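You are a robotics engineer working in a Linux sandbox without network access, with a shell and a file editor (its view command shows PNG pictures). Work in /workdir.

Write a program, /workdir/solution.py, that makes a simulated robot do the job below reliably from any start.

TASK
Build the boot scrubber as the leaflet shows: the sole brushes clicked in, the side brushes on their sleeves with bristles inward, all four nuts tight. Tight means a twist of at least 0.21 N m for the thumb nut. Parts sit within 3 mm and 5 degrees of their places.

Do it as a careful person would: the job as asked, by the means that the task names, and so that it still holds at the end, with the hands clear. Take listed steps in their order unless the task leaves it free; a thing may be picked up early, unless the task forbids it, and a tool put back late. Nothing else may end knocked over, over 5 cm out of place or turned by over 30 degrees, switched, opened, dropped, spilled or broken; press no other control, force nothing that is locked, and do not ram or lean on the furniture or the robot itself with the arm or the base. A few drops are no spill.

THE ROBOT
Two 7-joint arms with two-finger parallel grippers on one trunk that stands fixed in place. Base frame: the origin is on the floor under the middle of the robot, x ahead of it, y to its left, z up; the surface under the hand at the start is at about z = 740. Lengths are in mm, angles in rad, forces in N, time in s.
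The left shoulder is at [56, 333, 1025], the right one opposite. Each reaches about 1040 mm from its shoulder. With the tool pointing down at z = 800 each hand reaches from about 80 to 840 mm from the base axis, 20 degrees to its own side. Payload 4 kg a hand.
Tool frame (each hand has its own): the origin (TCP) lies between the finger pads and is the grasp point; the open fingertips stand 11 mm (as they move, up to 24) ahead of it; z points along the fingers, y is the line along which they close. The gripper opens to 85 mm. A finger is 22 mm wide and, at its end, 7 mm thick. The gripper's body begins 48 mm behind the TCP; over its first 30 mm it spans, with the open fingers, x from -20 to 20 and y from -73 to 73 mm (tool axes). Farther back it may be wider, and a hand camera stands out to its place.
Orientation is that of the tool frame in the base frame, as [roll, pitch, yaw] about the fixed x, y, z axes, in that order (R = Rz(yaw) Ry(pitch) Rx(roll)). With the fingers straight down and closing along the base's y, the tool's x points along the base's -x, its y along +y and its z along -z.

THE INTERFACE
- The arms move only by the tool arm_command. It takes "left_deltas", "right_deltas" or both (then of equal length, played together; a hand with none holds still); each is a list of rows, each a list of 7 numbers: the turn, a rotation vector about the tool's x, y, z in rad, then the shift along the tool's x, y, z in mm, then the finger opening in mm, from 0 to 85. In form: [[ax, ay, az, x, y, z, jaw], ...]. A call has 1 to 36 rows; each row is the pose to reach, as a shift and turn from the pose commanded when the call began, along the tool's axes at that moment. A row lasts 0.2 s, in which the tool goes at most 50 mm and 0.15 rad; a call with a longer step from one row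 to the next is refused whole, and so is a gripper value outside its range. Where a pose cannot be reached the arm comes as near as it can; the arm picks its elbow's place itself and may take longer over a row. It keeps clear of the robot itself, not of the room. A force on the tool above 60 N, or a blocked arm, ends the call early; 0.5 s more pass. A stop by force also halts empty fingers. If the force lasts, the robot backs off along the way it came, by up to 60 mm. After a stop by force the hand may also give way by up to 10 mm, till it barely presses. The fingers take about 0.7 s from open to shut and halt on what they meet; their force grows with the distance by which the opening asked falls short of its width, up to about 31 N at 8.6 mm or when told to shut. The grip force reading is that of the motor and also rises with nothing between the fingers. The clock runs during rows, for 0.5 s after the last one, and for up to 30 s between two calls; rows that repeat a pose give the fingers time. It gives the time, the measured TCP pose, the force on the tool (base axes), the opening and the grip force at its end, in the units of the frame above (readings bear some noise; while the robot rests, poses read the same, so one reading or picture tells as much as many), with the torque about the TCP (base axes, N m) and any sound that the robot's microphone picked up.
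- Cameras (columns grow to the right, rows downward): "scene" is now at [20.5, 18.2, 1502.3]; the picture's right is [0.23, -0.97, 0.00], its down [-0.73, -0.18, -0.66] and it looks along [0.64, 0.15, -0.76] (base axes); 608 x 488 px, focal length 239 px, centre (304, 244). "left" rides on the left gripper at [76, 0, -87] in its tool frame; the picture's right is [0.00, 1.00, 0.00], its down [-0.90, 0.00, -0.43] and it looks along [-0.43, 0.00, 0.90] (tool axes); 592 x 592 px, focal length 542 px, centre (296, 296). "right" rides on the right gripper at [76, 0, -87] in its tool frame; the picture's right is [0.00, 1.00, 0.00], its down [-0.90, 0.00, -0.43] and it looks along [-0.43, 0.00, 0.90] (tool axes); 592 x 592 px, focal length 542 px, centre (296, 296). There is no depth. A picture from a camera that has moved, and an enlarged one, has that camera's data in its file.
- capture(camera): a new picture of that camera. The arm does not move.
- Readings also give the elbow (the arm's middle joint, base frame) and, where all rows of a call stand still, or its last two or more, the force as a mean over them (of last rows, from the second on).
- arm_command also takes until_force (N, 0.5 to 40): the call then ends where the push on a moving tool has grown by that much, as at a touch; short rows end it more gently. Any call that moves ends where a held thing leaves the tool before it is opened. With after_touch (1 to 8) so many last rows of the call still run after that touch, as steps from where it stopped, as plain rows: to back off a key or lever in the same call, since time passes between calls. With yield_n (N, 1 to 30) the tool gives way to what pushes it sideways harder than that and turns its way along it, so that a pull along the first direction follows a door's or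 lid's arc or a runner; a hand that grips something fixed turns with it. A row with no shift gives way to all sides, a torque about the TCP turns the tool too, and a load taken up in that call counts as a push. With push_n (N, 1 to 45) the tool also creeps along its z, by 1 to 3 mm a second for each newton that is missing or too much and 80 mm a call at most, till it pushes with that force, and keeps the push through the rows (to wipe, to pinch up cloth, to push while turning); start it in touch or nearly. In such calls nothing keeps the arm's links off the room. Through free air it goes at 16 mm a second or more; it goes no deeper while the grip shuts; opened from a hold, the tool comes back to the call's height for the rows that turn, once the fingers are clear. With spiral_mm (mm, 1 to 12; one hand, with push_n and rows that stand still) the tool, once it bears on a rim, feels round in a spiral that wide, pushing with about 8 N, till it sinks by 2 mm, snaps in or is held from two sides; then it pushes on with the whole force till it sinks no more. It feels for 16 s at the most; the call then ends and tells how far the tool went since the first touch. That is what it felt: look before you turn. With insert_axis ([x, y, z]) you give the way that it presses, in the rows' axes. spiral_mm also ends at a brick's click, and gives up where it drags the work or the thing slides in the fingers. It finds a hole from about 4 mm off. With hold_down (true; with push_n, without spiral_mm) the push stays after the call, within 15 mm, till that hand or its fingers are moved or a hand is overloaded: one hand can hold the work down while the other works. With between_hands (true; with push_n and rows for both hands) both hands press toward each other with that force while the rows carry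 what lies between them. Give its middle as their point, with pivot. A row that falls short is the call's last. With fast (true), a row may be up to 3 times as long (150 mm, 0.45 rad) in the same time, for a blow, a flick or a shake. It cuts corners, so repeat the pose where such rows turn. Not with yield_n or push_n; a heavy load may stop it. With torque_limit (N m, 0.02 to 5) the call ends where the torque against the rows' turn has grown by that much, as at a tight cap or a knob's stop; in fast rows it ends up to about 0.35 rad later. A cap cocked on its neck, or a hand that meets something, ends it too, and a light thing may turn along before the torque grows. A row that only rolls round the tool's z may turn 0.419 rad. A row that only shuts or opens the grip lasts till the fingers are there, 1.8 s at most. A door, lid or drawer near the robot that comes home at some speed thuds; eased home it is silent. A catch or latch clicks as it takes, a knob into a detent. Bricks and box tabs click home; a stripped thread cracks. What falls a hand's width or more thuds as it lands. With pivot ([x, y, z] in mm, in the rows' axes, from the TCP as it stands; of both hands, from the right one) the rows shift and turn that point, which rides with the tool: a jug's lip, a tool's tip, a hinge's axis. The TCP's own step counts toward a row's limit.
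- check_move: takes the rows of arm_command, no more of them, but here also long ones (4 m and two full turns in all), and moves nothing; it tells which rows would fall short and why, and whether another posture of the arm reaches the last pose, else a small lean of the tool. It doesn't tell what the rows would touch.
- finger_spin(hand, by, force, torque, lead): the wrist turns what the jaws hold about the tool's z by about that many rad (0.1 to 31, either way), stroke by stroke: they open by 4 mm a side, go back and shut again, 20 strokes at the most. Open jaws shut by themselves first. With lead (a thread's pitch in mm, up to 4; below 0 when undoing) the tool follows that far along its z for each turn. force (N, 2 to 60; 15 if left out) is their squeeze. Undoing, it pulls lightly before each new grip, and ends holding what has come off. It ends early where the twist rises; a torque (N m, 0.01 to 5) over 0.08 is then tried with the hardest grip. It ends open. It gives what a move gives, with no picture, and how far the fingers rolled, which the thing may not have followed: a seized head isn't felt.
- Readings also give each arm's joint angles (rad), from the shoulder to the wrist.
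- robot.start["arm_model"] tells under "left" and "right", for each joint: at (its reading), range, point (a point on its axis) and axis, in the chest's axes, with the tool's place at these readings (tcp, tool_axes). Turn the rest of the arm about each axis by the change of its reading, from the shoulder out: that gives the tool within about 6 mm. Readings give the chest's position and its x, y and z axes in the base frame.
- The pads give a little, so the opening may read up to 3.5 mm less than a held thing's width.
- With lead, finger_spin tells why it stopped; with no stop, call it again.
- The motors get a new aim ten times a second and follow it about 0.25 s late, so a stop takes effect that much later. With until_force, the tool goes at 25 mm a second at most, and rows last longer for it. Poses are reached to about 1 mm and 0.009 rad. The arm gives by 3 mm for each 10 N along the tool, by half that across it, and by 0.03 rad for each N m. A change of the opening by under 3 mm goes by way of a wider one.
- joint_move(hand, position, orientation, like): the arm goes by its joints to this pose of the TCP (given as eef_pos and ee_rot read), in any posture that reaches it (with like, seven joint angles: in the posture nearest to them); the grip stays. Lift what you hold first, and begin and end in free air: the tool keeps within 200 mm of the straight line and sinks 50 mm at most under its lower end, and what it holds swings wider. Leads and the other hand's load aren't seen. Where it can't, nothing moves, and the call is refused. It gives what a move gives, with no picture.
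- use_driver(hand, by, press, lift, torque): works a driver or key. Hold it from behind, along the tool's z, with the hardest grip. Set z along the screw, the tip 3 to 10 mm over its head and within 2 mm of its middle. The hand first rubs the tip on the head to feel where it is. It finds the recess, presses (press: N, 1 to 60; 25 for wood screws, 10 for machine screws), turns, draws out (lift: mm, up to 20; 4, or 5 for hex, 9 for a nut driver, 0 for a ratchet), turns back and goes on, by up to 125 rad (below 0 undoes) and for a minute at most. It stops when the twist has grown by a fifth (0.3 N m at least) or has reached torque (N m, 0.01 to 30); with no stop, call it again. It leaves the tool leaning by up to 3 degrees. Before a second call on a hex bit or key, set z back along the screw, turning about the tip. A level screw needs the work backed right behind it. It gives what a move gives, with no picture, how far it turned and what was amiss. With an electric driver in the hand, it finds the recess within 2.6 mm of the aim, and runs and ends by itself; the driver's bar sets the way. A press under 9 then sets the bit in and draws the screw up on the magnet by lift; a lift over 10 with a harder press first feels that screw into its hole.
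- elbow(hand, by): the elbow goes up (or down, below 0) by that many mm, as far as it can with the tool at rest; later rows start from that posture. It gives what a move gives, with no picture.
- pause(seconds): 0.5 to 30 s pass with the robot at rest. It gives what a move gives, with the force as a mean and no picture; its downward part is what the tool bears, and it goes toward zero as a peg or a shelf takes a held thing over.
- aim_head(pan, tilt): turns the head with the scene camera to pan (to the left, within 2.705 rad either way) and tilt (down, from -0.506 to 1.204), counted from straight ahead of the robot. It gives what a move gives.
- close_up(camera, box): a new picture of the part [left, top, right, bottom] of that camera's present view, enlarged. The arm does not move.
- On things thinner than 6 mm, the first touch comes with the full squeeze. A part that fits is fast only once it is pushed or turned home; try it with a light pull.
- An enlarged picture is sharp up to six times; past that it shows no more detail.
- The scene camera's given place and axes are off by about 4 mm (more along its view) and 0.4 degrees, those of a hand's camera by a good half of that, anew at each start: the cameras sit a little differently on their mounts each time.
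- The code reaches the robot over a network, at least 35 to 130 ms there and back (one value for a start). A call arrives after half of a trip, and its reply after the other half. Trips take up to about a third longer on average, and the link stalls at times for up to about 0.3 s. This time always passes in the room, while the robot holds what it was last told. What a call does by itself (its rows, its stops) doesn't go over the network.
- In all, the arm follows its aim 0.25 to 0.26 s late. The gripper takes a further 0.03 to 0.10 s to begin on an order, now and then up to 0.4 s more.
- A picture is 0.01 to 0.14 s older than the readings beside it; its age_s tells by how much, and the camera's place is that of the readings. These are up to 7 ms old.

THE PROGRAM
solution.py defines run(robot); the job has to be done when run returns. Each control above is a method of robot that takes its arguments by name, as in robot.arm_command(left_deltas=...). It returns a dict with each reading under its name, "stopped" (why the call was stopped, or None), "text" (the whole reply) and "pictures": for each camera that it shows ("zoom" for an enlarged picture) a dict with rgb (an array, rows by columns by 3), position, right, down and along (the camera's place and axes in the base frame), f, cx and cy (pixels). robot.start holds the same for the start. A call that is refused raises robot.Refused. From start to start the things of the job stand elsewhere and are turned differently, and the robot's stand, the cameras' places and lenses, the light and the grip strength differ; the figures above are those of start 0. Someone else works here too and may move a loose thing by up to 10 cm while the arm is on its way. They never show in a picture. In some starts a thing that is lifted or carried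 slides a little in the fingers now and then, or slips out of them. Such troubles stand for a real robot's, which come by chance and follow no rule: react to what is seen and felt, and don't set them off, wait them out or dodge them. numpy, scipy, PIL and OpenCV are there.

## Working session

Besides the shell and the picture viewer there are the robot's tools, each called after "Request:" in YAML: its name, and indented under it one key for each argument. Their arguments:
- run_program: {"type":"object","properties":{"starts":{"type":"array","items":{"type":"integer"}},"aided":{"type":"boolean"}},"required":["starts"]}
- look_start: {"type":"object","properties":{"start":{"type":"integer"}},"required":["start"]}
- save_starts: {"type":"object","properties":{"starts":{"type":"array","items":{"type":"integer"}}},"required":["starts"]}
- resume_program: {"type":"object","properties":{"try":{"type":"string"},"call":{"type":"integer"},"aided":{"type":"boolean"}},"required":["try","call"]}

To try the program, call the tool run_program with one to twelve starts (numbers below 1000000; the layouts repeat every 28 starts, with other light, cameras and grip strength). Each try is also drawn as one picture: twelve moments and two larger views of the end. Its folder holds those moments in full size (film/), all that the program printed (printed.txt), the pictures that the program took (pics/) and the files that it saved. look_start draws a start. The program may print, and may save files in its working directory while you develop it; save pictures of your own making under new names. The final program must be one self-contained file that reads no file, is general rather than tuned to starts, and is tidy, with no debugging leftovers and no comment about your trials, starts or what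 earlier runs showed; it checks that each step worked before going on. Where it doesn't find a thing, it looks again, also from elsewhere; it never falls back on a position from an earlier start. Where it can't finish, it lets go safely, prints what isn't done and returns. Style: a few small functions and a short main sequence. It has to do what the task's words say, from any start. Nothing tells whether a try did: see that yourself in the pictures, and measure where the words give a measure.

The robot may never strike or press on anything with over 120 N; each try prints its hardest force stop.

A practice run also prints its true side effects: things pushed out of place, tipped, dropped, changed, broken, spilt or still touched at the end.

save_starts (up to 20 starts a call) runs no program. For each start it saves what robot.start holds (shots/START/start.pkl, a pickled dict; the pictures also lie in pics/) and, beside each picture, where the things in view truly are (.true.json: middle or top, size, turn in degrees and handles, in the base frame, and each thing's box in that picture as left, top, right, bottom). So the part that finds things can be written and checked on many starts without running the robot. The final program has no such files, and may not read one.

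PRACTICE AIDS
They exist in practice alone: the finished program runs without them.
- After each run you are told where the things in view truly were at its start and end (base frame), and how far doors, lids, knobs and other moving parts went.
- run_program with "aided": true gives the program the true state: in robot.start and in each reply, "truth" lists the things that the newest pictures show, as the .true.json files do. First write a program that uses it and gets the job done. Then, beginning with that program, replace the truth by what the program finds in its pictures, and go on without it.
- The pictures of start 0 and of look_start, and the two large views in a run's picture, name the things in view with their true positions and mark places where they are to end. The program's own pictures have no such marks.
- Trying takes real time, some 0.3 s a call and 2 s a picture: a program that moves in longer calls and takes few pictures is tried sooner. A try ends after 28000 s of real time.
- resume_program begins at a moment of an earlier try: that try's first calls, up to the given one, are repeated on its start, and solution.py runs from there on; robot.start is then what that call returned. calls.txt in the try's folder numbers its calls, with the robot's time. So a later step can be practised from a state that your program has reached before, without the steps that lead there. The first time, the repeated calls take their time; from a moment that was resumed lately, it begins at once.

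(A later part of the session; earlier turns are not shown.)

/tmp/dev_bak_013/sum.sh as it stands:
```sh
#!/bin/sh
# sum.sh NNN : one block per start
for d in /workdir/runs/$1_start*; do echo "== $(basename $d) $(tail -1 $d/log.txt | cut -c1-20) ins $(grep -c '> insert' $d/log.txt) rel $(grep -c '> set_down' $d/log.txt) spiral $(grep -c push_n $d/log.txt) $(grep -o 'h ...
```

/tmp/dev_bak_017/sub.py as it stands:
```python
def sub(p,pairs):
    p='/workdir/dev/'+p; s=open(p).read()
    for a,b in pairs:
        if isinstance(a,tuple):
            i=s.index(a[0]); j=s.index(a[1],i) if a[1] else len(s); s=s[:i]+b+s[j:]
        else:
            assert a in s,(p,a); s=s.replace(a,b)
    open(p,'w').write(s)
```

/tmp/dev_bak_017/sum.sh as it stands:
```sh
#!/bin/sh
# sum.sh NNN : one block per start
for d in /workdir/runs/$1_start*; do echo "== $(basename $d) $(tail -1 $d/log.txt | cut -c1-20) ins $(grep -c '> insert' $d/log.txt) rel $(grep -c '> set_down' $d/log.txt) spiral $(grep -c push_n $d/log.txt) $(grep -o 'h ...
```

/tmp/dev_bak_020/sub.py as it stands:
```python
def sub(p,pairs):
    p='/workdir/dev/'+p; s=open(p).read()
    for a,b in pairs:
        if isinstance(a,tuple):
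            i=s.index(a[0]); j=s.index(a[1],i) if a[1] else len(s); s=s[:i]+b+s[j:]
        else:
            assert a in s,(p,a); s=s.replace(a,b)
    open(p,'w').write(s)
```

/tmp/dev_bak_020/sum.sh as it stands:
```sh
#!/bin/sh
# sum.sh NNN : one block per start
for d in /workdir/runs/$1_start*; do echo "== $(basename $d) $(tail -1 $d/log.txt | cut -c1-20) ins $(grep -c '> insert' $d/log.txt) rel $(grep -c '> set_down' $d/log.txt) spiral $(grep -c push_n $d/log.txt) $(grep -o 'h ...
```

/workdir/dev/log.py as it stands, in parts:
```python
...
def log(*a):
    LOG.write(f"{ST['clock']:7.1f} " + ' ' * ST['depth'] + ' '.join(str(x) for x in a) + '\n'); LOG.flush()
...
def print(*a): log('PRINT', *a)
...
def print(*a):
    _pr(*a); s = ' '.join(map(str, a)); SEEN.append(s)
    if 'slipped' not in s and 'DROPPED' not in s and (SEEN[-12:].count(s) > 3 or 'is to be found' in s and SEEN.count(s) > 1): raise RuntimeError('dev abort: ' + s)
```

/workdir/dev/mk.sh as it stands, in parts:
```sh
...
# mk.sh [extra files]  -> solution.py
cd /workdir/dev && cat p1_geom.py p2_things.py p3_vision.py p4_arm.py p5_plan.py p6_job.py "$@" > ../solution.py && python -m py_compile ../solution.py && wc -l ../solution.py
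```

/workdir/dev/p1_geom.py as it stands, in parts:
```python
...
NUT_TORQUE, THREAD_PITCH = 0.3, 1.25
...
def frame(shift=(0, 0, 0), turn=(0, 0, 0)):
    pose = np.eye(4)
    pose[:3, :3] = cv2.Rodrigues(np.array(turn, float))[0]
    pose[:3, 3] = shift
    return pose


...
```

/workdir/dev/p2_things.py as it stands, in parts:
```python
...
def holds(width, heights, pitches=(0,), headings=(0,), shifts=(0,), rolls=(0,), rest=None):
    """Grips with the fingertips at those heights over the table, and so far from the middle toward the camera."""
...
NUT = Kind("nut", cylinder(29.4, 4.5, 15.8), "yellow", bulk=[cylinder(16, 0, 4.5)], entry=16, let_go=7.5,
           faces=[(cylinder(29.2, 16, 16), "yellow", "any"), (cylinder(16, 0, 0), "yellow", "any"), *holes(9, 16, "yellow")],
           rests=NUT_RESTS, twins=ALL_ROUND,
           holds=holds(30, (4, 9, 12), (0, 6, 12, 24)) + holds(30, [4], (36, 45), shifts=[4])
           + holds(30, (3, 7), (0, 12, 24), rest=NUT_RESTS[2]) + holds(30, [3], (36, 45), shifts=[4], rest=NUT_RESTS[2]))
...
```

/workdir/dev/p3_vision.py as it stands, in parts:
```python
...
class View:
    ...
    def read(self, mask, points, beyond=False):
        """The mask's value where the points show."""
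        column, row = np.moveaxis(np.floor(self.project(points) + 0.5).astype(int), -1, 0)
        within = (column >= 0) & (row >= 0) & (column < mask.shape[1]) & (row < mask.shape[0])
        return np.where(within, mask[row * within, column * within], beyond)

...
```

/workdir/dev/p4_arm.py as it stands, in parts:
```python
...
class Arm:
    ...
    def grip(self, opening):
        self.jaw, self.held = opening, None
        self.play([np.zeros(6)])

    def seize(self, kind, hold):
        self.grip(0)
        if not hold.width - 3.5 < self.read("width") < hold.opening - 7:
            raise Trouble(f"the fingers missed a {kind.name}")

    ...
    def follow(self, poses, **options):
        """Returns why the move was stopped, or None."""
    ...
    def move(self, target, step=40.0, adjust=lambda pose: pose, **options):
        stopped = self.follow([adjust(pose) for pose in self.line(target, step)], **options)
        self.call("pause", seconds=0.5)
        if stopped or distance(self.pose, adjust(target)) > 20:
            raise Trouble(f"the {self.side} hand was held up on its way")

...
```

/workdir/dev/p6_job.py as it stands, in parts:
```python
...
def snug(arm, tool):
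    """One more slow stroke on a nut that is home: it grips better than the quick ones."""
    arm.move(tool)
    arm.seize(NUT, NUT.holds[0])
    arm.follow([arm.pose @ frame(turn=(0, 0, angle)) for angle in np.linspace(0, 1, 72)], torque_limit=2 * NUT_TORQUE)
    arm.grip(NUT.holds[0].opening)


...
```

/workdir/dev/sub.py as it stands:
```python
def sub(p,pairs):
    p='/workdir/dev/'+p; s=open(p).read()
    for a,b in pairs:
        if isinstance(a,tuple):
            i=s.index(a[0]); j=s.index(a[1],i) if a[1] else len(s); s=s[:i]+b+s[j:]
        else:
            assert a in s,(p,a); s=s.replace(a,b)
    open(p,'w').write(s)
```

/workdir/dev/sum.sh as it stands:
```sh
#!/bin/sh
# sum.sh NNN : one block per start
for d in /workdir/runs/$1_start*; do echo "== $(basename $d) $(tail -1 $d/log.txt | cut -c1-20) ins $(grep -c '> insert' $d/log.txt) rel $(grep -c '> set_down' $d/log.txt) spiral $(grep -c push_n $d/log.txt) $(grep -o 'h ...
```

Request:
run_program:
  starts: [100,101,102,103,104,105,106,107,108,109,110,111]
  aided: true

```text
start 100: the program ran to its end; ended at 1940 s after 771 calls; force stops 0; side effects: none; picture: runs/025_start100/film.png
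truly, at the start (base frame, mm): scrubber plate middle [501.0, -111.0, 799.0], turned 114.0 degrees; side brush middle [547.0, -356.0, 762.0], turned -9.0 degrees; side brush middle [467.0, -456.0, 762.0], turned -180.0 degrees; spacer sleeve middle [714.0, 33.0, 765.0], turned 5.0 degrees; spacer sleeve middle [407.0, 93.0, 765.0], turned 106.0 degrees; spacer sleeve middle [616.0, 80.0, 765.0], turned -61.0 degrees; spacer sleeve middle [405.0, 184.0, 765.0], turned -150.0 degrees; sole brush middle [510.0, 148.0, 762.0], turned 104.0 degrees; sole brush middle [733.0, -45.0, 762.0], turned -14.0 degrees; sole brush middle [499.0, 387.0, 762.0], turned -123.0 degrees; thumb nut middle [576.0, -536.0, 748.0], turned -123.0 degrees; thumb nut middle [730.0, -177.0, 748.0], turned -112.0 degrees; thumb nut middle [681.0, -289.0, 748.0], turned 91.0 degrees
truly, at the end (base frame, mm): scrubber plate middle [502.0, -111.0, 799.0], turned 114.0 degrees; side brush middle [534.0, -182.0, 821.0], turned 23.0 degrees; side brush middle [470.0, -39.0, 821.0], turned -156.0 degrees; spacer sleeve middle [600.0, -169.0, 774.0], turned -49.0 degrees; spacer sleeve middle [478.0, -222.0, 774.0], turned 85.0 degrees; spacer sleeve middle [525.0, -1.0, 774.0], turned -90.0 degrees; spacer sleeve middle [405.0, -53.0, 774.0], turned 172.0 degrees; sole brush middle [562.0, -85.0, 772.0], turned 113.0 degrees; sole brush middle [502.0, -111.0, 772.0], turned 114.0 degrees; sole brush middle [441.0, -138.0, 772.0], turned 114.0 degrees; thumb nut middle [478.0, -222.0, 851.0], turned -105.0 degrees; thumb nut middle [599.0, -169.0, 851.0], turned -159.0 degrees; thumb nut middle [525.0, -1.0, 851.0], turned -94.0 degrees; thumb nut middle [404.0, -53.0, 851.0], turned 76.0 degrees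; shoe nozzle middle [640.0, 875.0, 793.0], turned -90.0 degrees; boot nozzle middle [632.0, 945.0, 793.0], turned -90.0 degrees

start 101: the program ran to its end; ended at 2508 s after 1032 calls; force stops 0; side effects: none; picture: runs/025_start101/film.png
truly, at the start (base frame, mm): scrubber plate middle [548.0, 20.0, 799.0], turned -90.0 degrees; side brush middle [526.0, -193.0, 762.0], turned -169.0 degrees; side brush middle [546.0, -305.0, 762.0], turned 177.0 degrees; spacer sleeve middle [393.0, 44.0, 765.0], turned 146.0 degrees; spacer sleeve middle [554.0, 521.0, 765.0], turned -107.0 degrees; spacer sleeve middle [711.0, 349.0, 765.0], turned -143.0 degrees; spacer sleeve middle [515.0, 557.0, 765.0], turned 79.0 degrees; sole brush middle [462.0, 241.0, 762.0], turned 36.0 degrees; sole brush middle [660.0, 259.0, 762.0], turned -15.0 degrees; sole brush middle [833.0, 372.0, 762.0], turned 168.0 degrees; thumb nut middle [470.0, -441.0, 748.0], turned -45.0 degrees; thumb nut middle [677.0, -431.0, 748.0], turned -10.0 degrees; thumb nut middle [547.0, -442.0, 748.0], turned 73.0 degrees; thumb nut middle [551.0, -387.0, 748.0], turned -141.0 degrees; leaflet middle [811.0, -96.0, 873.0], turned -86.0 degrees
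truly, at the end (base frame, mm): scrubber plate middle [548.0, 20.0, 799.0], turned -90.0 degrees; side brush middle [549.0, 98.0, 821.0], turned 180.0 degrees; side brush middle [548.0, -57.0, 821.0], turned 0.0 degrees; spacer sleeve middle [482.0, 112.0, 774.0], turned -169.0 degrees; spacer sleeve middle [482.0, -72.0, 774.0], turned 166.0 degrees; sole brush middle [482.0, 20.0, 772.0], turned -90.0 degrees; sole brush middle [614.0, 20.0, 772.0], turned -90.0 degrees; sole brush middle [548.0, 20.0, 772.0], turned -90.0 degrees; thumb nut middle [482.0, -72.0, 851.0], turned -65.0 degrees; thumb nut middle [614.0, -72.0, 851.0], turned -27.0 degrees; thumb nut middle [482.0, 112.0, 851.0], turned 108.0 degrees; thumb nut middle [614.0, 112.0, 851.0], turned -47.0 degrees

start 102: the program ran to its end; ended at 2100 s after 795 calls; force stops 0; side effects: none; picture: runs/025_start102/film.png
truly, at the start (base frame, mm): scrubber plate middle [548.0, -80.0, 799.0], turned -90.0 degrees; side brush middle [567.0, -324.0, 762.0], turned -37.0 degrees; side brush middle [499.0, -570.0, 762.0], turned -168.0 degrees; spacer sleeve middle [358.0, 78.0, 765.0], turned 101.0 degrees; spacer sleeve middle [392.0, 240.0, 765.0], turned -6.0 degrees; spacer sleeve middle [726.0, 297.0, 765.0], turned 61.0 degrees; spacer sleeve middle [508.0, 374.0, 750.0], turned -2.0 degrees; sole brush middle [613.0, 168.0, 762.0], turned 3.0 degrees; sole brush middle [393.0, -97.0, 762.0], turned 98.0 degrees; sole brush middle [834.0, 268.0, 762.0], turned -103.0 degrees; thumb nut middle [655.0, -442.0, 748.0], turned -22.0 degrees; thumb nut middle [741.0, -61.0, 748.0], turned -104.0 degrees; thumb nut middle [561.0, -461.0, 748.0], turned 135.0 degrees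; thumb nut middle [724.0, -137.0, 748.0], turned 97.0 degrees
truly, at the end (base frame, mm): scrubber plate middle [548.0, -80.0, 799.0], turned -90.0 degrees; side brush middle [548.0, -157.0, 821.0], turned 0.0 degrees; side brush middle [548.0, -1.0, 821.0], turned -180.0 degrees; spacer sleeve middle [482.0, -171.0, 774.0], turned 62.0 degrees; spacer sleeve middle [482.0, 12.0, 774.0], turned -38.0 degrees; spacer sleeve middle [614.0, 12.0, 774.0], turned 54.0 degrees; spacer sleeve middle [615.0, -172.0, 774.0], turned -121.0 degrees; sole brush middle [482.0, -80.0, 772.0], turned -90.0 degrees; sole brush middle [614.0, -80.0, 772.0], turned 90.0 degrees; sole brush middle [548.0, -80.0, 772.0], turned 90.0 degrees; thumb nut middle [614.0, -172.0, 851.0], turned -34.0 degrees; thumb nut middle [614.0, 12.0, 851.0], turned -90.0 degrees; thumb nut middle [482.0, -172.0, 851.0], turned 134.0 degrees; thumb nut middle [482.0, 12.0, 851.0], turned 43.0 degrees; shoe nozzle middle [640.0, 925.0, 793.0], turned -90.0 degrees

start 103: the program ran to its end; ended at 2237 s after 950 calls; force stops 0; side effects: none; picture: runs/025_start103/film.png
truly, at the start (base frame, mm): scrubber plate middle [643.0, -93.0, 799.0], turned -87.0 degrees; side brush middle [609.0, -310.0, 762.0], turned -179.0 degrees; side brush middle [563.0, -495.0, 762.0], turned -96.0 degrees; spacer sleeve middle [694.0, 154.0, 765.0], turned 153.0 degrees; spacer sleeve middle [817.0, -12.0, 765.0], turned 134.0 degrees; spacer sleeve middle [481.0, 194.0, 765.0], turned 126.0 degrees; spacer sleeve middle [651.0, 229.0, 765.0], turned 19.0 degrees; sole brush middle [594.0, 134.0, 762.0], turned -136.0 degrees; sole brush middle [784.0, 207.0, 762.0], turned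 92.0 degrees; sole brush middle [469.0, 50.0, 762.0], turned -92.0 degrees; thumb nut middle [724.0, -563.0, 748.0], turned 7.0 degrees; thumb nut middle [809.0, -144.0, 748.0], turned 135.0 degrees; thumb nut middle [747.0, -280.0, 748.0], turned 143.0 degrees; thumb nut middle [768.0, -353.0, 748.0], turned -167.0 degrees
truly, at the end (base frame, mm): scrubber plate middle [599.0, -136.0, 799.0], turned -87.0 degrees; side brush middle [596.0, -58.0, 821.0], turned -177.0 degrees; side brush middle [604.0, -215.0, 821.0], turned 3.0 degrees; spacer sleeve middle [670.0, -225.0, 774.0], turned 87.0 degrees; spacer sleeve middle [661.0, -41.0, 774.0], turned 167.0 degrees; spacer sleeve middle [529.0, -48.0, 774.0], turned 102.0 degrees; spacer sleeve middle [539.0, -232.0, 774.0], turned -52.0 degrees; sole brush middle [599.0, -136.0, 772.0], turned -87.0 degrees; sole brush middle [665.0, -133.0, 772.0], turned 93.0 degrees; sole brush middle [533.0, -140.0, 772.0], turned -87.0 degrees; thumb nut middle [670.0, -225.0, 851.0], turned -12.0 degrees; thumb nut middle [529.0, -48.0, 851.0], turned 97.0 degrees; thumb nut middle [538.0, -232.0, 851.0], turned 157.0 degrees; thumb nut middle [660.0, -41.0, 851.0], turned 144.0 degrees

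start 104: the program ran to its end; ended at 1953 s after 754 calls; force stops 0; side effects: none; picture: runs/025_start104/film.png
truly, at the start (base frame, mm): scrubber plate middle [527.0, -45.0, 799.0], turned -3.0 degrees; side brush middle [507.0, -330.0, 762.0], turned 7.0 degrees; side brush middle [514.0, -500.0, 762.0], turned 76.0 degrees; spacer sleeve middle [591.0, 308.0, 773.0], turned -98.0 degrees; spacer sleeve middle [709.0, 102.0, 765.0], turned -174.0 degrees; spacer sleeve middle [458.0, 402.0, 765.0], turned -118.0 degrees; spacer sleeve middle [520.0, 307.0, 773.0], turned -6.0 degrees; sole brush middle [474.0, 186.0, 762.0], turned 126.0 degrees; sole brush middle [746.0, 234.0, 762.0], turned -82.0 degrees; sole brush middle [699.0, 411.0, 762.0], turned 157.0 degrees; thumb nut middle [758.0, -98.0, 748.0], turned 96.0 degrees; thumb nut middle [708.0, -154.0, 748.0], turned 114.0 degrees; thumb nut middle [747.0, -340.0, 748.0], turned -45.0 degrees
truly, at the end (base frame, mm): scrubber plate middle [527.0, -45.0, 799.0], turned -3.0 degrees; side brush middle [605.0, -48.0, 821.0], turned 87.0 degrees; side brush middle [449.0, -40.0, 821.0], turned -93.0 degrees; spacer sleeve middle [623.0, 16.0, 774.0], turned -131.0 degrees; spacer sleeve middle [615.0, -116.0, 774.0], turned 137.0 degrees; spacer sleeve middle [439.0, 26.0, 774.0], turned 170.0 degrees; spacer sleeve middle [431.0, -106.0, 774.0], turned -49.0 degrees; sole brush middle [531.0, 21.0, 772.0], turned 177.0 degrees; sole brush middle [527.0, -45.0, 772.0], turned -3.0 degrees; sole brush middle [524.0, -110.0, 772.0], turned 177.0 degrees; thumb nut middle [623.0, 16.0, 851.0], turned 19.0 degrees; thumb nut middle [615.0, -115.0, 851.0], turned 1.0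 degrees; thumb nut middle [432.0, -105.0, 851.0], turned 156.0 degrees; thumb nut middle [439.0, 26.0, 851.0], turned 12.0 degrees

start 105: the program ran to its end; ended at 2257 s after 850 calls; force stops 0; side effects: none; picture: runs/025_start105/film.png
truly, at the start (base frame, mm): scrubber plate middle [574.0, 6.0, 799.0], turned -92.0 degrees; side brush middle [361.0, -140.0, 762.0], turned 85.0 degrees; side brush middle [521.0, -359.0, 762.0], turned 12.0 degrees; spacer sleeve middle [444.0, 313.0, 765.0], turned 36.0 degrees; spacer sleeve middle [446.0, 477.0, 750.0], turned -1.0 degrees; spacer sleeve middle [496.0, 216.0, 765.0], turned 116.0 degrees; spacer sleeve middle [385.0, 471.0, 765.0], turned -145.0 degrees; sole brush middle [624.0, 245.0, 762.0], turned 45.0 degrees; sole brush middle [408.0, 159.0, 762.0], turned -96.0 degrees; sole brush middle [753.0, -37.0, 762.0], turned -81.0 degrees; thumb nut middle [565.0, -163.0, 748.0], turned -176.0 degrees; thumb nut middle [505.0, -156.0, 748.0], turned -40.0 degrees; thumb nut middle [876.0, -252.0, 748.0], turned 158.0 degrees; thumb nut middle [695.0, -166.0, 748.0], turned -38.0 degrees
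truly, at the end (base frame, mm): scrubber plate middle [573.0, 6.0, 799.0], turned -92.0 degrees; side brush middle [577.0, 85.0, 821.0], turned 178.0 degrees; side brush middle [572.0, -72.0, 821.0], turned -2.0 degrees; spacer sleeve middle [505.0, -84.0, 774.0], turned 4.0 degrees; spacer sleeve middle [642.0, 96.0, 774.0], turned 106.0 degrees; spacer sleeve middle [511.0, 100.0, 774.0], turned 169.0 degrees; sole brush middle [573.0, 6.0, 772.0], turned -91.0 degrees; sole brush middle [507.0, 8.0, 772.0], turned -92.0 degrees; sole brush middle [639.0, 4.0, 772.0], turned -92.0 degrees; thumb nut middle [637.0, -88.0, 851.0], turned -112.0 degrees; thumb nut middle [510.0, 100.0, 851.0], turned 5.0 degrees; thumb nut middle [642.0, 96.0, 851.0], turned -119.0 degrees; thumb nut middle [505.0, -84.0, 851.0], turned -26.0 degrees

start 106: the program ran to its end; ended at 2304 s after 897 calls; force stops 0; side effects: none; picture: runs/025_start106/film.png
truly, at the start (base frame, mm): scrubber plate middle [704.0, -24.0, 799.0], turned 176.0 degrees; side brush middle [475.0, -108.0, 762.0], turned 116.0 degrees; side brush middle [531.0, -364.0, 762.0], turned 166.0 degrees; spacer sleeve middle [433.0, 168.0, 765.0], turned -70.0 degrees; spacer sleeve middle [560.0, 140.0, 765.0], turned -124.0 degrees; spacer sleeve middle [660.0, 225.0, 765.0], turned 40.0 degrees; spacer sleeve middle [631.0, 146.0, 765.0], turned -69.0 degrees; sole brush middle [792.0, 412.0, 762.0], turned -59.0 degrees; sole brush middle [509.0, 238.0, 762.0], turned 65.0 degrees; sole brush middle [754.0, 233.0, 762.0], turned 60.0 degrees; thumb nut middle [489.0, 67.0, 748.0], turned 85.0 degrees; thumb nut middle [646.0, -221.0, 748.0], turned -164.0 degrees;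 thumb nut middle [749.0, -518.0, 748.0], turned 103.0 degrees; thumb nut middle [631.0, -452.0, 748.0], turned -124.0 degrees
truly, at the end (base frame, mm): scrubber plate middle [590.0, -8.0, 799.0], turned 177.0 degrees; side brush middle [668.0, -12.0, 821.0], turned 87.0 degrees; side brush middle [513.0, -3.0, 821.0], turned -93.0 degrees; spacer sleeve middle [502.0, 63.0, 774.0], turned -62.0 degrees; spacer sleeve middle [679.0, -79.0, 774.0], turned -134.0 degrees; spacer sleeve middle [494.0, -69.0, 774.0], turned 6.0 degrees; spacer sleeve middle [686.0, 53.0, 774.0], turned -91.0 degrees; sole brush middle [590.0, -8.0, 772.0], turned -3.0 degrees; sole brush middle [587.0, -74.0, 772.0], turned -3.0 degrees; sole brush middle [594.0, 58.0, 772.0], turned 177.0 degrees; thumb nut middle [678.0, -79.0, 851.0], turned 175.0 degrees; thumb nut middle [502.0, 64.0, 851.0], turned -120.0 degrees; thumb nut middle [686.0, 53.0, 851.0], turned 138.0 degrees; thumb nut middle [495.0, -68.0, 851.0], turned -77.0 degrees

start 107: the program ran to its end; ended at 1941 s after 702 calls; force stops 0; side effects: none; picture: runs/025_start107/film.png
truly, at the start (base frame, mm): scrubber plate middle [555.0, -63.0, 799.0], turned 94.0 degrees; side brush middle [516.0, -269.0, 762.0], turned 2.0 degrees; side brush middle [473.0, -448.0, 762.0], turned 103.0 degrees; spacer sleeve middle [514.0, 112.0, 765.0], turned 8.0 degrees; spacer sleeve middle [556.0, 365.0, 765.0], turned -74.0 degrees; spacer sleeve middle [404.0, -64.0, 765.0], turned 137.0 degrees; spacer sleeve middle [673.0, 111.0, 765.0], turned 66.0 degrees; sole brush middle [591.0, 170.0, 762.0], turned -75.0 degrees; sole brush middle [703.0, 224.0, 762.0], turned -32.0 degrees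; sole brush middle [381.0, 297.0, 762.0], turned 106.0 degrees; thumb nut middle [701.0, -435.0, 748.0], turned 35.0 degrees; thumb nut middle [712.0, -275.0, 748.0], turned 44.0 degrees; thumb nut middle [756.0, -99.0, 748.0], turned -4.0 degrees; thumb nut middle [726.0, -336.0, 748.0], turned -57.0 degrees
truly, at the end (base frame, mm): scrubber plate middle [554.0, -64.0, 799.0], turned 94.0 degrees; side brush middle [560.0, -141.0, 821.0], turned 4.0 degrees; side brush middle [549.0, 15.0, 821.0], turned -176.0 degrees; spacer sleeve middle [627.0, -151.0, 774.0], turned -7.0 degrees; spacer sleeve middle [482.0, 24.0, 774.0], turned -127.0 degrees; spacer sleeve middle [495.0, -160.0, 774.0], turned 135.0 degrees; spacer sleeve middle [614.0, 33.0, 774.0], turned 54.0 degrees; sole brush middle [554.0, -64.0, 772.0], turned -86.0 degrees; sole brush middle [489.0, -68.0, 772.0], turned -86.0 degrees; sole brush middle [620.0, -59.0, 772.0], turned 94.0 degrees; thumb nut middle [495.0, -160.0, 851.0], turned 10.0 degrees; thumb nut middle [627.0, -151.0, 851.0], turned 48.0 degrees; thumb nut middle [614.0, 33.0, 851.0], turned 2.0 degrees; thumb nut middle [482.0, 24.0, 851.0], turned -83.0 degrees; shoe nozzle middle [640.0, 925.0, 793.0], turned -90.0 degrees

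start 108: the program ran to its end; ended at 2432 s after 921 calls; force stops 0; side effects: none; picture: runs/025_start108/film.png
truly, at the start (base frame, mm): scrubber plate middle [599.0, -1.0, 799.0], turned 99.0 degrees; side brush middle [371.0, -142.0, 762.0], turned -110.0 degrees; side brush middle [470.0, -304.0, 762.0], turned -177.0 degrees; spacer sleeve middle [377.0, 479.0, 750.0], turned 180.0 degrees; spacer sleeve middle [526.0, 172.0, 765.0], turned 26.0 degrees; spacer sleeve middle [333.0, 259.0, 765.0], turned -6.0 degrees; spacer sleeve middle [614.0, 224.0, 765.0], turned 163.0 degrees; sole brush middle [476.0, 505.0, 762.0], turned 143.0 degrees; sole brush middle [432.0, 316.0, 762.0], turned 141.0 degrees; sole brush middle [370.0, 165.0, 762.0], turned -150.0 degrees; thumb nut middle [344.0, 51.0, 748.0], turned 0.0 degrees; thumb nut middle [604.0, -185.0, 748.0], turned -107.0 degrees; thumb nut middle [556.0, -393.0, 748.0], turned -172.0 degrees; thumb nut middle [636.0, -348.0, 748.0], turned 34.0 degrees; leaflet middle [859.0, 83.0, 873.0], turned -87.0 degrees
truly, at the end (base frame, mm): scrubber plate middle [599.0, -1.0, 799.0], turned 99.0 degrees; side brush middle [611.0, -78.0, 821.0], turned 8.0 degrees; side brush middle [588.0, 76.0, 821.0], turned -172.0 degrees; spacer sleeve middle [520.0, 81.0, 774.0], turned 32.0 degrees; spacer sleeve middle [548.0, -102.0, 774.0], turned -39.0 degrees; sole brush middle [534.0, -11.0, 772.0], turned 99.0 degrees; sole brush middle [665.0, 9.0, 772.0], turned 98.0 degrees; sole brush middle [599.0, -1.0, 772.0], turned -81.0 degrees; thumb nut middle [520.0, 80.0, 851.0], turned 26.0 degrees; thumb nut middle [651.0, 100.0, 851.0], turned 153.0 degrees; thumb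 nut middle [548.0, -102.0, 851.0], turned 160.0 degrees; thumb nut middle [678.0, -82.0, 851.0], turned -28.0 degrees

start 109: the program ran to its end; ended at 2127 s after 825 calls; force stops 0; side effects: none; picture: runs/025_start109/film.png
truly, at the start (base frame, mm): scrubber plate middle [628.0, 68.0, 799.0], turned -33.0 degrees; side brush middle [549.0, -155.0, 762.0], turned -172.0 degrees; side brush middle [455.0, -329.0, 762.0], turned -68.0 degrees; spacer sleeve middle [376.0, 456.0, 765.0], turned -45.0 degrees; spacer sleeve middle [542.0, 329.0, 765.0], turned -37.0 degrees; spacer sleeve middle [625.0, 369.0, 765.0], turned -126.0 degrees; spacer sleeve middle [428.0, 540.0, 765.0], turned 163.0 degrees; sole brush middle [420.0, 293.0, 762.0], turned 87.0 degrees; sole brush middle [639.0, 264.0, 762.0], turned 4.0 degrees; sole brush middle [766.0, 422.0, 762.0], turned -137.0 degrees; thumb nut middle [567.0, -248.0, 748.0], turned -6.0 degrees; thumb nut middle [751.0, -135.0, 748.0], turned -26.0 degrees; thumb nut middle [668.0, -281.0, 748.0], turned -3.0 degrees; thumb nut middle [707.0, -203.0, 748.0], turned -106.0 degrees
truly, at the end (base frame, mm): scrubber plate middle [569.0, 100.0, 799.0], turned -33.0 degrees; side brush middle [503.0, 143.0, 821.0], turned -123.0 degrees; side brush middle [634.0, 58.0, 821.0], turned 57.0 degrees; spacer sleeve middle [456.0, 95.0, 774.0], turned -84.0 degrees; spacer sleeve middle [610.0, -5.0, 774.0], turned -69.0 degrees; spacer sleeve middle [682.0, 105.0, 774.0], turned -147.0 degrees; spacer sleeve middle [527.0, 205.0, 774.0], turned 134.0 degrees; sole brush middle [605.0, 156.0, 772.0], turned 147.0 degrees; sole brush middle [533.0, 45.0, 772.0], turned -33.0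 degrees; sole brush middle [569.0, 100.0, 772.0], turned -33.0 degrees; thumb nut middle [456.0, 95.0, 851.0], turned 12.0 degrees; thumb nut middle [527.0, 206.0, 851.0], turned 27.0 degrees; thumb nut middle [610.0, -5.0, 851.0], turned 22.0 degrees; thumb nut middle [682.0, 106.0, 851.0], turned -84.0 degrees

start 110: the program ran to its end; ended at 2513 s after 997 calls; force stops 0; side effects: none; picture: runs/025_start110/film.png
truly, at the start (base frame, mm): scrubber plate middle [707.0, -83.0, 799.0], turned -169.0 degrees; side brush middle [680.0, -276.0, 762.0], turned 0.0 degrees; side brush middle [536.0, -437.0, 762.0], turned 125.0 degrees; spacer sleeve middle [485.0, 22.0, 765.0], turned 21.0 degrees; spacer sleeve middle [611.0, 458.0, 765.0], turned -125.0 degrees; spacer sleeve middle [588.0, 277.0, 773.0], turned 122.0 degrees; spacer sleeve middle [481.0, 346.0, 750.0], turned -96.0 degrees; sole brush middle [551.0, 174.0, 762.0], turned -117.0 degrees; sole brush middle [509.0, -85.0, 762.0], turned 58.0 degrees; sole brush middle [679.0, 123.0, 762.0], turned 146.0 degrees; thumb nut middle [855.0, -440.0, 748.0], turned 73.0 degrees; thumb nut middle [855.0, -315.0, 748.0], turned -177.0 degrees; thumb nut middle [652.0, -397.0, 748.0], turned -2.0 degrees
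truly, at the end (base frame, mm): scrubber plate middle [617.0, -151.0, 799.0], turned -169.0 degrees; side brush middle [693.0, -136.0, 821.0], turned 101.0 degrees; side brush middle [541.0, -166.0, 821.0], turned -79.0 degrees; spacer sleeve middle [540.0, -233.0, 774.0], turned -9.0 degrees; spacer sleeve middle [514.0, -105.0, 774.0], turned -168.0 degrees; spacer sleeve middle [721.0, -198.0, 774.0], turned 155.0 degrees; spacer sleeve middle [695.0, -69.0, 774.0], turned 157.0 degrees; sole brush middle [604.0, -86.0, 772.0], turned -169.0 degrees; sole brush middle [630.0, -216.0, 772.0], turned 12.0 degrees; sole brush middle [617.0, -151.0, 772.0], turned -168.0 degrees; thumb nut middle [514.0, -104.0, 851.0], turned 155.0 degrees; thumb nut middle [720.0, -198.0, 851.0], turned 97.0 degrees; thumb nut middle [694.0, -68.0, 851.0], turned -152.0 degrees; thumb nut middle [540.0, -234.0, 851.0], turned -14.0 degrees

start 111: the program ran to its end; ended at 2055 s after 764 calls; force stops 0; side effects: none; picture: runs/025_start111/film.png
truly, at the start (base frame, mm): scrubber plate middle [496.0, 49.0, 799.0], turned -5.0 degrees; side brush middle [469.0, -187.0, 762.0], turned 93.0 degrees; side brush middle [475.0, -392.0, 762.0], turned 30.0 degrees; spacer sleeve middle [468.0, 311.0, 765.0], turned -109.0 degrees; spacer sleeve middle [322.0, 463.0, 765.0], turned 174.0 degrees; spacer sleeve middle [333.0, 361.0, 765.0], turned 175.0 degrees; spacer sleeve middle [478.0, 228.0, 765.0], turned -103.0 degrees; sole brush middle [370.0, 278.0, 762.0], turned -13.0 degrees; sole brush middle [718.0, 320.0, 762.0], turned -178.0 degrees; sole brush middle [530.0, 531.0, 762.0], turned 165.0 degrees; thumb nut middle [734.0, 113.0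, 748.0], turned 19.0 degrees; thumb nut middle [675.0, -21.0, 748.0], turned 101.0 degrees; thumb nut middle [661.0, -239.0, 748.0], turned -37.0 degrees; thumb nut middle [759.0, -375.0, 748.0], turned 30.0 degrees
truly, at the end (base frame, mm): scrubber plate middle [496.0, 49.0, 799.0], turned -5.0 degrees; side brush middle [418.0, 56.0, 821.0], turned -95.0 degrees; side brush middle [573.0, 42.0, 821.0], turned 85.0 degrees; spacer sleeve middle [411.0, 123.0, 774.0], turned -149.0 degrees; spacer sleeve middle [594.0, 106.0, 774.0], turned 127.0 degrees; spacer sleeve middle [582.0, -25.0, 774.0], turned 143.0 degrees; spacer sleeve middle [399.0, -8.0, 774.0], turned -148.0 degrees; sole brush middle [502.0, 115.0, 772.0], turned 175.0 degrees; sole brush middle [490.0, -17.0, 772.0], turned 175.0 degrees; sole brush middle [496.0, 49.0, 772.0], turned 175.0 degrees; thumb nut middle [594.0, 106.0, 851.0], turned -23.0 degrees; thumb nut middle [410.0, 123.0, 851.0], turned 160.0 degrees; thumb nut middle [398.0, -8.0, 851.0], turned 12.0 degrees; thumb nut middle [582.0, -25.0, 851.0], turned 86.0 degrees
```

```bash
cd /workdir; dev/sum.sh 025; for d in runs/025_*; do echo "$(basename $d) $(grep TORQUE $d/log.txt | sed 's/.*TORQUE//; s/\.0//g' | tr -d '\n')"; done; grep -h "torque" runs/025_*/log.txt | grep -v finge | sed 's/.*stopped//' | sort | uniq -c | head
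```

```text
== 025_start100  1940.2 cpu 80.80111 ins 13 rel 3 spiral 0  3 heard: snap 
 1928.8 The boot scrubber is built.
== 025_start101  2507.8 cpu 182.0365 ins 14 rel 8 spiral 0  3 heard: snap 6 heard: thud 
  288.3 a sole brush slipped from the fingers
  536.0 a sleeve slipped from the fingers
  789.8 a side brush slipped from the fingers
 1041.2 a side brush slipped from the fingers
 1107.5 a side brush slipped from the fingers
 1351.7 a nut slipped from the fingers
 2499.6 The boot scrubber is built.
== 025_start102  2099.5 cpu 91.85606 ins 13 rel 3 spiral 0  3 heard: snap 
  538.5 a sleeve is not where it was
 2090.4 The boot scrubber is built.
== 025_start103  2237.1 cpu 111.2060 ins 13 rel 8 spiral 1  3 heard: snap 
 2229.1 The boot scrubber is built.
== 025_start104  1952.6 cpu 84.67663 ins 13 rel 3 spiral 1  3 heard: snap 
 1942.7 The boot scrubber is built.
== 025_start105  2256.8 cpu 148.7852 ins 13 rel 3 spiral 0  3 heard: snap 1 heard: thud 
  204.7 a sole brush slipped from the fingers
  342.1 a sole brush slipped from the fingers
  453.6 a sole brush slipped from the fingers
 2248.4 The boot scrubber is built.
== 025_start106  2304.4 cpu 168.7083 ins 13 rel 5 spiral 0  3 heard: snap 
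  261.9 a nut slipped from the fingers
  341.9 a nut slipped from the fingers
 2296.2 The boot scrubber is built.
== 025_start107  1941.2 cpu 79.78847 ins 13 rel 1 spiral 0  3 heard: snap 
 1932.4 The boot scrubber is built.
== 025_start108  2432.4 cpu 159.8707 ins 14 rel 4 spiral 2  3 heard: snap 6 heard: thud 
  204.2 a sole brush slipped from the fingers
  521.1 a sleeve is not where it was
  659.7 a sleeve slipped from the fingers
 1064.8 a nut slipped from the fingers
 1166.7 a nut slipped from the fingers
 2423.5 The boot scrubber is built.
== 025_start109  2126.7 cpu 151.8600 ins 13 rel 2 spiral 0  3 heard: snap 
  680.4 a side brush slipped from the fingers
  747.0 a side brush slipped from the fingers
 2117.4 The boot scrubber is built.
== 025_start110  2512.8 cpu 187.1008 ins 13 rel 6 spiral 0  3 heard: snap 
  544.1 a sole brush is not where it was
 2503.2 The boot scrubber is built.
== 025_start111  2054.7 cpu 106.7187 ins 13 rel 2 spiral 1  3 heard: snap 
  187.0 a sole brush is not where it was
 2043.9 The boot scrubber is built.
025_start100  [-149, -155, -159, -159]  [-95, -101, -103, -105]  [-86, -89, -93, -94]  [79, 77, 77, 76] 
025_start101  [-17, -23, -24, -27] heard: thud [-55, -60, -63, -65] heard: thud [-40, -43, -45, -47]  [120, 111, 109, 108] 
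025_start102  [-30, -32, -33, -35]  [139, 137, 136, 134]  [-84, -87, -89, -90]  [50, 47, 45, 43] 
025_start103  [-5, -11, -12, -13]  [172, 160, 159, 157]  [153, 147, 146, 144]  [111, 101, 98, 97] 
025_start104  [27, 25, 22, 19]  [10, 8, 1, 1]  [21, 13, 13, 12]  [168, 160, 157, 156] 
025_start105  [-103, -109, -111, -112]  [-18, -22, -24, -26]  [-110, -116, -118, -120]  [15, 10, 7, 5] 
025_start106  [148, 139, 138, 137]  [-180, 179, 177, 175]  [-105, -115, -119, -120]  [-75, -76, -77, -77] 
025_start107  [58, 52, 50, 48]  [16, 13, 11, 9]  [10, 5, 3, 1]  [-73, -78, -81, -83] 
025_start108  [-25, -26, -28, -29] heard: thud [165, 163, 162, 160] heard: thud [156, 155, 154, 153]  [31, 29, 27, 26] 
025_start109  [-73, -80, -84, -84]  [28, 26, 22, 22]  [34, 27, 27, 26]  [22, 16, 14, 12] 
025_start110  [-9, -11, -12, -14]  [159, 158, 156, 155]  [102, 100, 98, 96]  [-145, -148, -151, -152] 
025_start111  [-12, -19, -21, -23]  [94, 89, 87, 86]  [166, 164, 162, 160]  [18, 16, 14, 12] 
      1  in row 10 (left hand): the torque grew by the amount asked
      1  in row 12 (left hand): the torque grew by the amount asked
      1  in row 12 (right hand): the torque grew by the amount asked
      1  in row 13 (right hand): the torque grew by the amount asked
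      1  in row 14 (left hand): the torque grew by the amount asked
      1  in row 14 (right hand): the torque grew by the amount asked
      1  in row 16 (right hand): the torque grew by the amount asked
      1  in row 17 (right hand): the torque grew by the amount asked
      4  in row 18 (right hand): the torque grew by the amount asked
      2  in row 19 (right hand): the torque grew by the amount asked
```

View /workdir/runs/025_start106/film.png

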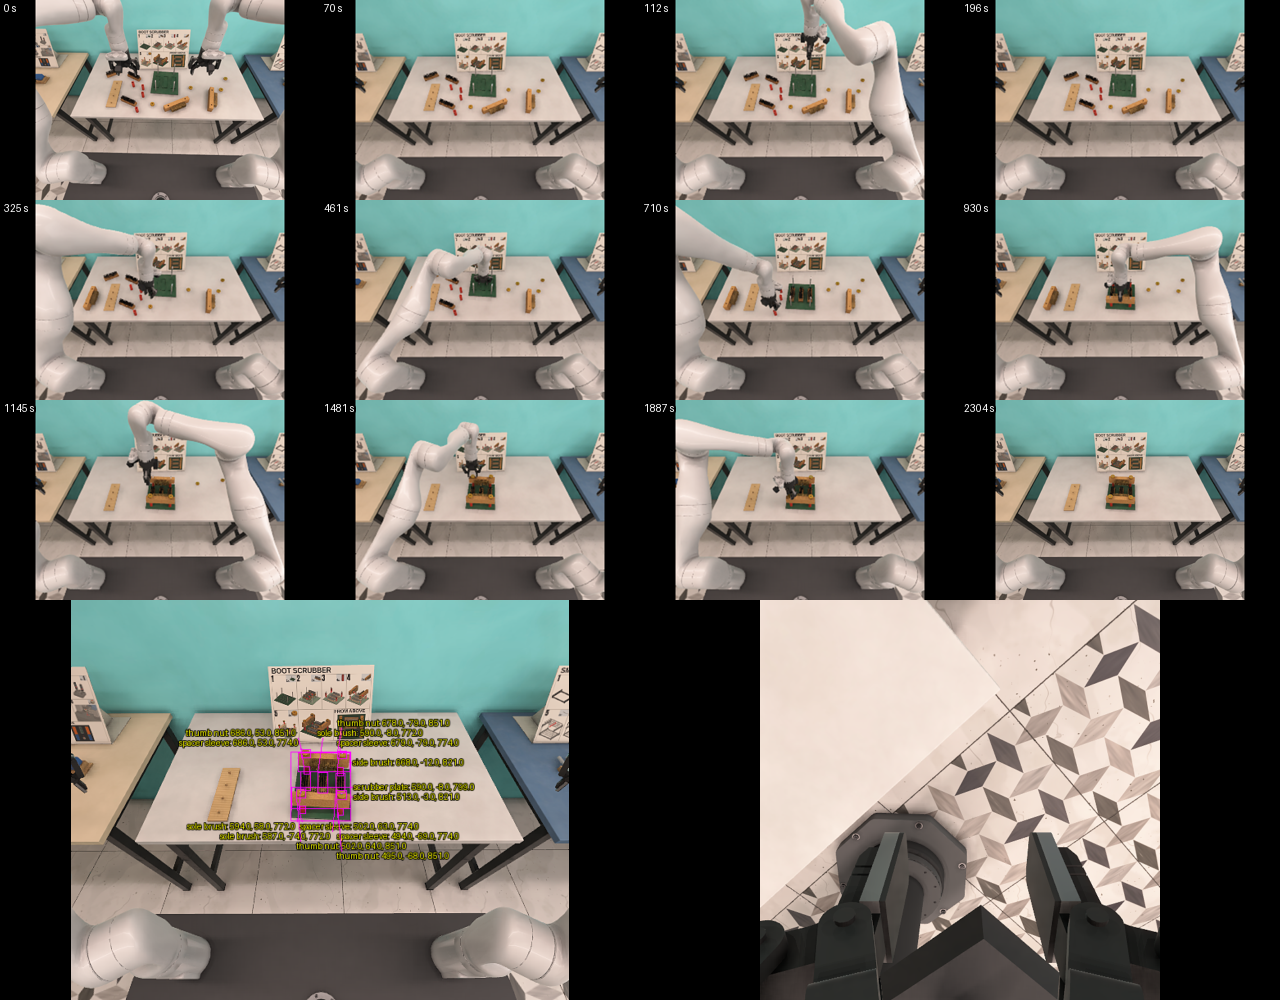

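View /workdir/start0/pics/000_scene.png

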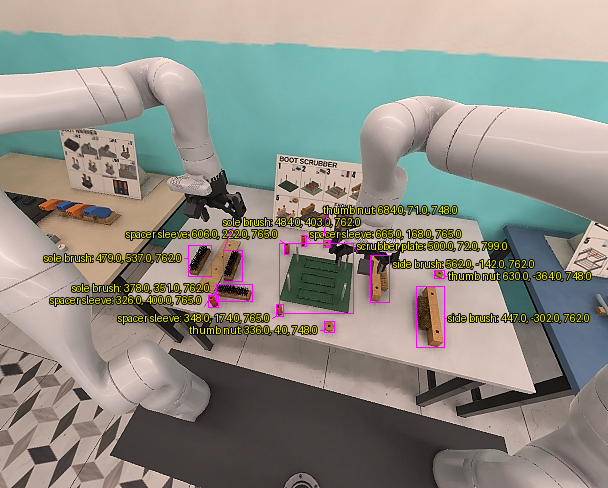

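```bash
cd /workdir; cat > /tmp/e.py <<'E'
exec(open('dev/sub.py').read())
sub('p6_job.py',[('''    """One more slow stroke on a nut that is home: it grips better than the quick ones."""
    arm.move(tool)
    arm.seize(NUT, NUT.holds[0])
    arm.follow([arm.pose @ frame(turn=(0, 0, angle)) for angle in np.linspace(0, 1, 72)], torque_limit=2 * NUT_TORQUE)
    arm.grip(NUT.holds[0].opening)
''','''    """Slow strokes on a nut that is home; the pads skid less in them than in quick ones."""
    for _ in range(3):
        arm.move(tool)
        arm.seize(NUT, NUT.holds[0])
        arm.follow([arm.pose @ frame(turn=(0, 0, angle)) for angle in np.linspace(0, 1, 72)], torque_limit=2 * NUT_TORQUE)
        arm.grip(NUT.holds[0].opening)
''')])
E
python /tmp/e.py; cat > dev/marg.py <<'E'
"""marg.py NNN..: lowest supports by context"""
import sys,glob,re,collections,numpy as np
S=collections.defaultdict(list)
for n in sys.argv[1:]:
  for d in sorted(glob.glob(f'/workdir/runs/{n}_*')):
    st=[]; nins=0
    for l in open(d+'/log.txt'):
        m=re.match(r'\s*([\d.]+) ( *)(.*)',l)
        if not m: continue
        t,ind,body=m.groups(); dep=len(ind)-1
        if body.startswith('> '):
            st=st[:dep]+[body.split()[1]]; nins+=body.startswith('> insert'); continue
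        ctx=st[dep-2] if 0<=dep-2<len(st) else st[-1] if st else ''
        ctx=(st[:dep] or [''])[-1] if not ctx else ctx
        m=re.match(r'fit (\D+) (\[.*?\]) sup ([\d.]+)',body)
        if m: S[(ctx,m[1],len(eval(m[2])))].append((float(m[3]),d[-3:].strip('t'),t,nins))
        m=re.match(r'detect (\D+) (\d+) (\d+) (\[.*\])',body)
        if m:
            v=eval(m[4]); k=int(m[3])
            if v: S[(ctx,'det '+m[1],0)].append((v[max(k-1,0)] if ctx=='survey' else v[0],d[-3:].strip('t'),t,nins))
for k,v in sorted(S.items()):
    v.sort(); a=np.array([x[0] for x in v])
    print(k,len(a),np.percentile(a,[5,25,50]).round(2),' '.join(f'{s}@{r}:{t}' for s,r,t,n in v[:5]))
E
python dev/marg.py 019 020 025
```

```text
('calibrate_hand', 'plate', 6) 52 [0.93 0.94 0.95] 0.91@60:120.0 0.93@102:83.7 0.93@109:110.8 0.93@54:82.6 0.94@104:123.0
('check_hold', 'nut', 1) 208 [0.34 0.82 0.88] 0.16@106:1130.4 0.16@111:755.9 0.22@38:905.7 0.29@55:649.5 0.32@57:905.0
('check_hold', 'side brush', 1) 104 [0.94 1.   1.  ] 0.7@57:710.6 0.74@78:1087.3 0.86@106:1019.3 0.93@101:866.0 0.93@62:652.8
('check_hold', 'sleeve', 1) 208 [0.96 0.99 1.  ] 0.89@38:570.7 0.9@67:566.3 0.91@101:600.5 0.92@58:616.9 0.93@101:600.5
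('check_hold', 'sole brush', 1) 156 [0.94 0.98 1.  ] 0.71@64:246.8 0.89@63:284.7 0.9@108:200.9 0.9@54:410.6 0.91@108:291.1
('confirm', 'nut', 1) 312 [0.85 0.88 0.92] 0.7@58:1804.5 0.71@58:1393.2 0.74@56:1602.2 0.77@58:1398.2 0.78@104:1676.5
('confirm', 'side brush', 1) 52 [0.94 0.96 0.96] 0.91@106:1036.2 0.94@105:879.0 0.94@106:935.7 0.94@55:583.7 0.94@78:1105.1
('confirm', 'sleeve', 1) 103 [0.69 0.73 0.78] 0.66@60:818.8 0.66@64:547.1 0.67@54:638.4 0.68@108:453.7 0.68@56:414.4
('confirm', 'sole brush', 1) 75 [0.97 0.98 0.98] 0.95@59:470.8 0.97@108:309.5 0.97@111:290.8 0.97@55:303.8 0.97@57:275.5
('measure_plate', 'det leaflet', 0) 78 [0.74 0.85 0.93] 0.71@58:307.1 0.71@58:854.7 0.72@38:200.9 0.72@58:150.5 0.74@60:348.1
('measure_plate', 'det nut', 0) 78 [0.97 0.98 0.99] 0.94@101:1375.2 0.96@54:147.9 0.97@109:277.1 0.97@110:389.6 0.97@54:1126.4
('measure_plate', 'det peg board', 0) 78 [0.87 0.89 0.94] 0.83@56:150.2 0.84@110:456.1 0.85@78:154.9 0.86@103:150.7 0.87@108:546.5
('measure_plate', 'det side brush', 0) 69 [0.98 0.99 0.99] 0.98@110:312.6 0.98@110:389.6 0.98@110:573.5 0.98@54:301.7 0.98@54:369.2
('measure_plate', 'det sleeve', 0) 62 [1. 1. 1.] 0.62@108:546.5 0.93@105:541.0 1.0@100:146.9 1.0@101:143.1 1.0@101:311.5
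('measure_plate', 'det sole brush', 0) 56 [1. 1. 1.] 0.96@105:277.7 0.97@108:271.0 1.0@100:146.9 1.0@101:143.1 1.0@101:311.5
('measure_plate', 'nut', 1) 58 [0.05 0.06 0.06] 0.0@64:1000.9 0.04@58:854.7 0.05@106:1058.9 0.05@108:1091.5 0.05@54:1062.7
('measure_plate', 'plate', 1) 78 [0.93 0.96 0.97] 0.89@101:1066.8 0.89@101:1134.1 0.9@101:1375.2 0.92@78:1033.1 0.93@102:146.1
('measure_plate', 'plate', 2) 80 [0.93 0.93 0.94] 0.92@63:363.2 0.92@63:548.1 0.92@78:854.9 0.93@101:143.1 0.93@101:814.7
('measure_plate', 'side brush', 1) 22 [0. 0. 0.] 0.0@101:1066.8 0.0@101:1066.8 0.0@101:1134.1 0.0@101:1134.1 0.0@101:814.7
('measure_plate', 'sleeve', 1) 21 [0. 0. 0.] 0.0@101:559.0 0.0@101:559.0 0.0@101:559.0 0.0@101:559.0 0.0@101:559.0
('measure_plate', 'sleeve', 2) 1 [0.93 0.93 0.93] 0.93@105:546.3
('measure_plate', 'sole brush', 1) 303 [0. 0. 0.] 0.0@100:146.9 0.0@100:146.9 0.0@100:146.9 0.0@100:146.9 0.0@100:146.9
('measure_plate', 'sole brush', 2) 2 [0.98 0.98 0.98] 0.98@105:283.6 0.99@108:277.0
('plate_unmoved', 'plate', 1) 556 [0.89 0.96 0.98] 0.0@106:1036.2 0.0@78:1105.1 0.53@60:2233.6 0.56@111:1768.6 0.66@56:997.2
('relay', 'det plate', 0) 3 [0.98 0.98 0.98] 0.98@106:273.4 0.98@106:356.4 0.98@60:235.1
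('survey', 'det leaflet', 0) 26 [0.69 0.81 0.95] 0.59@58:31.8 0.69@60:31.7 0.7@55:31.3 0.73@100:31.6 0.76@108:32.7
('survey', 'det nut', 0) 26 [0.81 0.94 0.96] 0.78@111:33.2 0.78@55:31.3 0.89@64:32.0 0.91@54:40.5 0.93@102:31.7
('survey', 'det peg board', 0) 26 [0.84 0.89 0.94] 0.8@54:40.5 0.83@56:32.8 0.85@62:32.5 0.87@78:39.2 0.88@110:39.4
('survey', 'det plate', 0) 113 [0.52 0.94 0.96] 0.51@69:31.5 0.51@69:52.1 0.51@69:62.5 0.52@69:34.5 0.52@69:41.6
('survey', 'det side brush', 0) 26 [0.92 0.98 0.99] 0.92@102:31.7 0.92@59:41.5 0.93@54:40.5 0.96@110:39.4 0.98@38:31.4
('survey', 'det sleeve', 0) 26 [0.8  0.98 1.  ] 0.75@110:39.4 0.77@54:40.5 0.88@105:39.2 0.9@108:32.7 0.9@67:28.2
('survey', 'det sole brush', 0) 26 [0.94 0.97 1.  ] 0.91@67:28.2 0.93@59:41.5 0.96@105:39.2 0.97@103:38.5 0.97@106:40.9
('survey', 'plate', 1) 12 [0.95 0.96 0.98] 0.94@108:32.7 0.95@102:31.7 0.95@110:39.4 0.97@103:38.5 0.97@107:31.8
('take', 'det nut', 0) 153 [0.96 0.97 0.98] 0.85@64:1146.3 0.93@111:779.5 0.93@64:1188.0 0.94@38:835.9 0.94@55:763.7
('take', 'det side brush', 0) 74 [0.96 0.99 1.  ] 0.93@57:734.9 0.95@60:1077.5 0.95@67:593.4 0.96@107:586.1 0.96@60:1022.6
('take', 'det sleeve', 0) 131 [0.75 0.82 0.9 ] 0.63@38:547.5 0.69@101:628.6 0.7@100:519.3 0.7@101:720.7 0.7@102:483.1
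('take', 'det sole brush', 0) 105 [0.96 0.99 0.99] 0.92@67:287.1 0.94@105:325.5 0.95@100:183.0 0.95@58:274.2 0.96@101:390.2
('take', 'nut', 2) 152 [0.95 0.96 0.97] 0.87@64:1281.3 0.88@64:1152.7 0.93@103:1069.6 0.93@111:785.6 0.93@38:842.2
('take', 'side brush', 2) 74 [0.97 0.99 0.99] 0.94@60:1084.4 0.96@107:592.2 0.97@103:884.7 0.97@105:848.0 0.97@57:742.6
('take', 'sleeve', 2) 131 [0.74 0.86 0.92] 0.0@102:538.5 0.0@108:521.1 0.63@38:552.8 0.67@105:744.8 0.69@101:725.9
('take', 'sole brush', 2) 105 [0.87 0.97 0.98] 0.0@110:544.1 0.0@111:187.0 0.0@58:280.3 0.0@59:262.0 0.0@60:222.9
```

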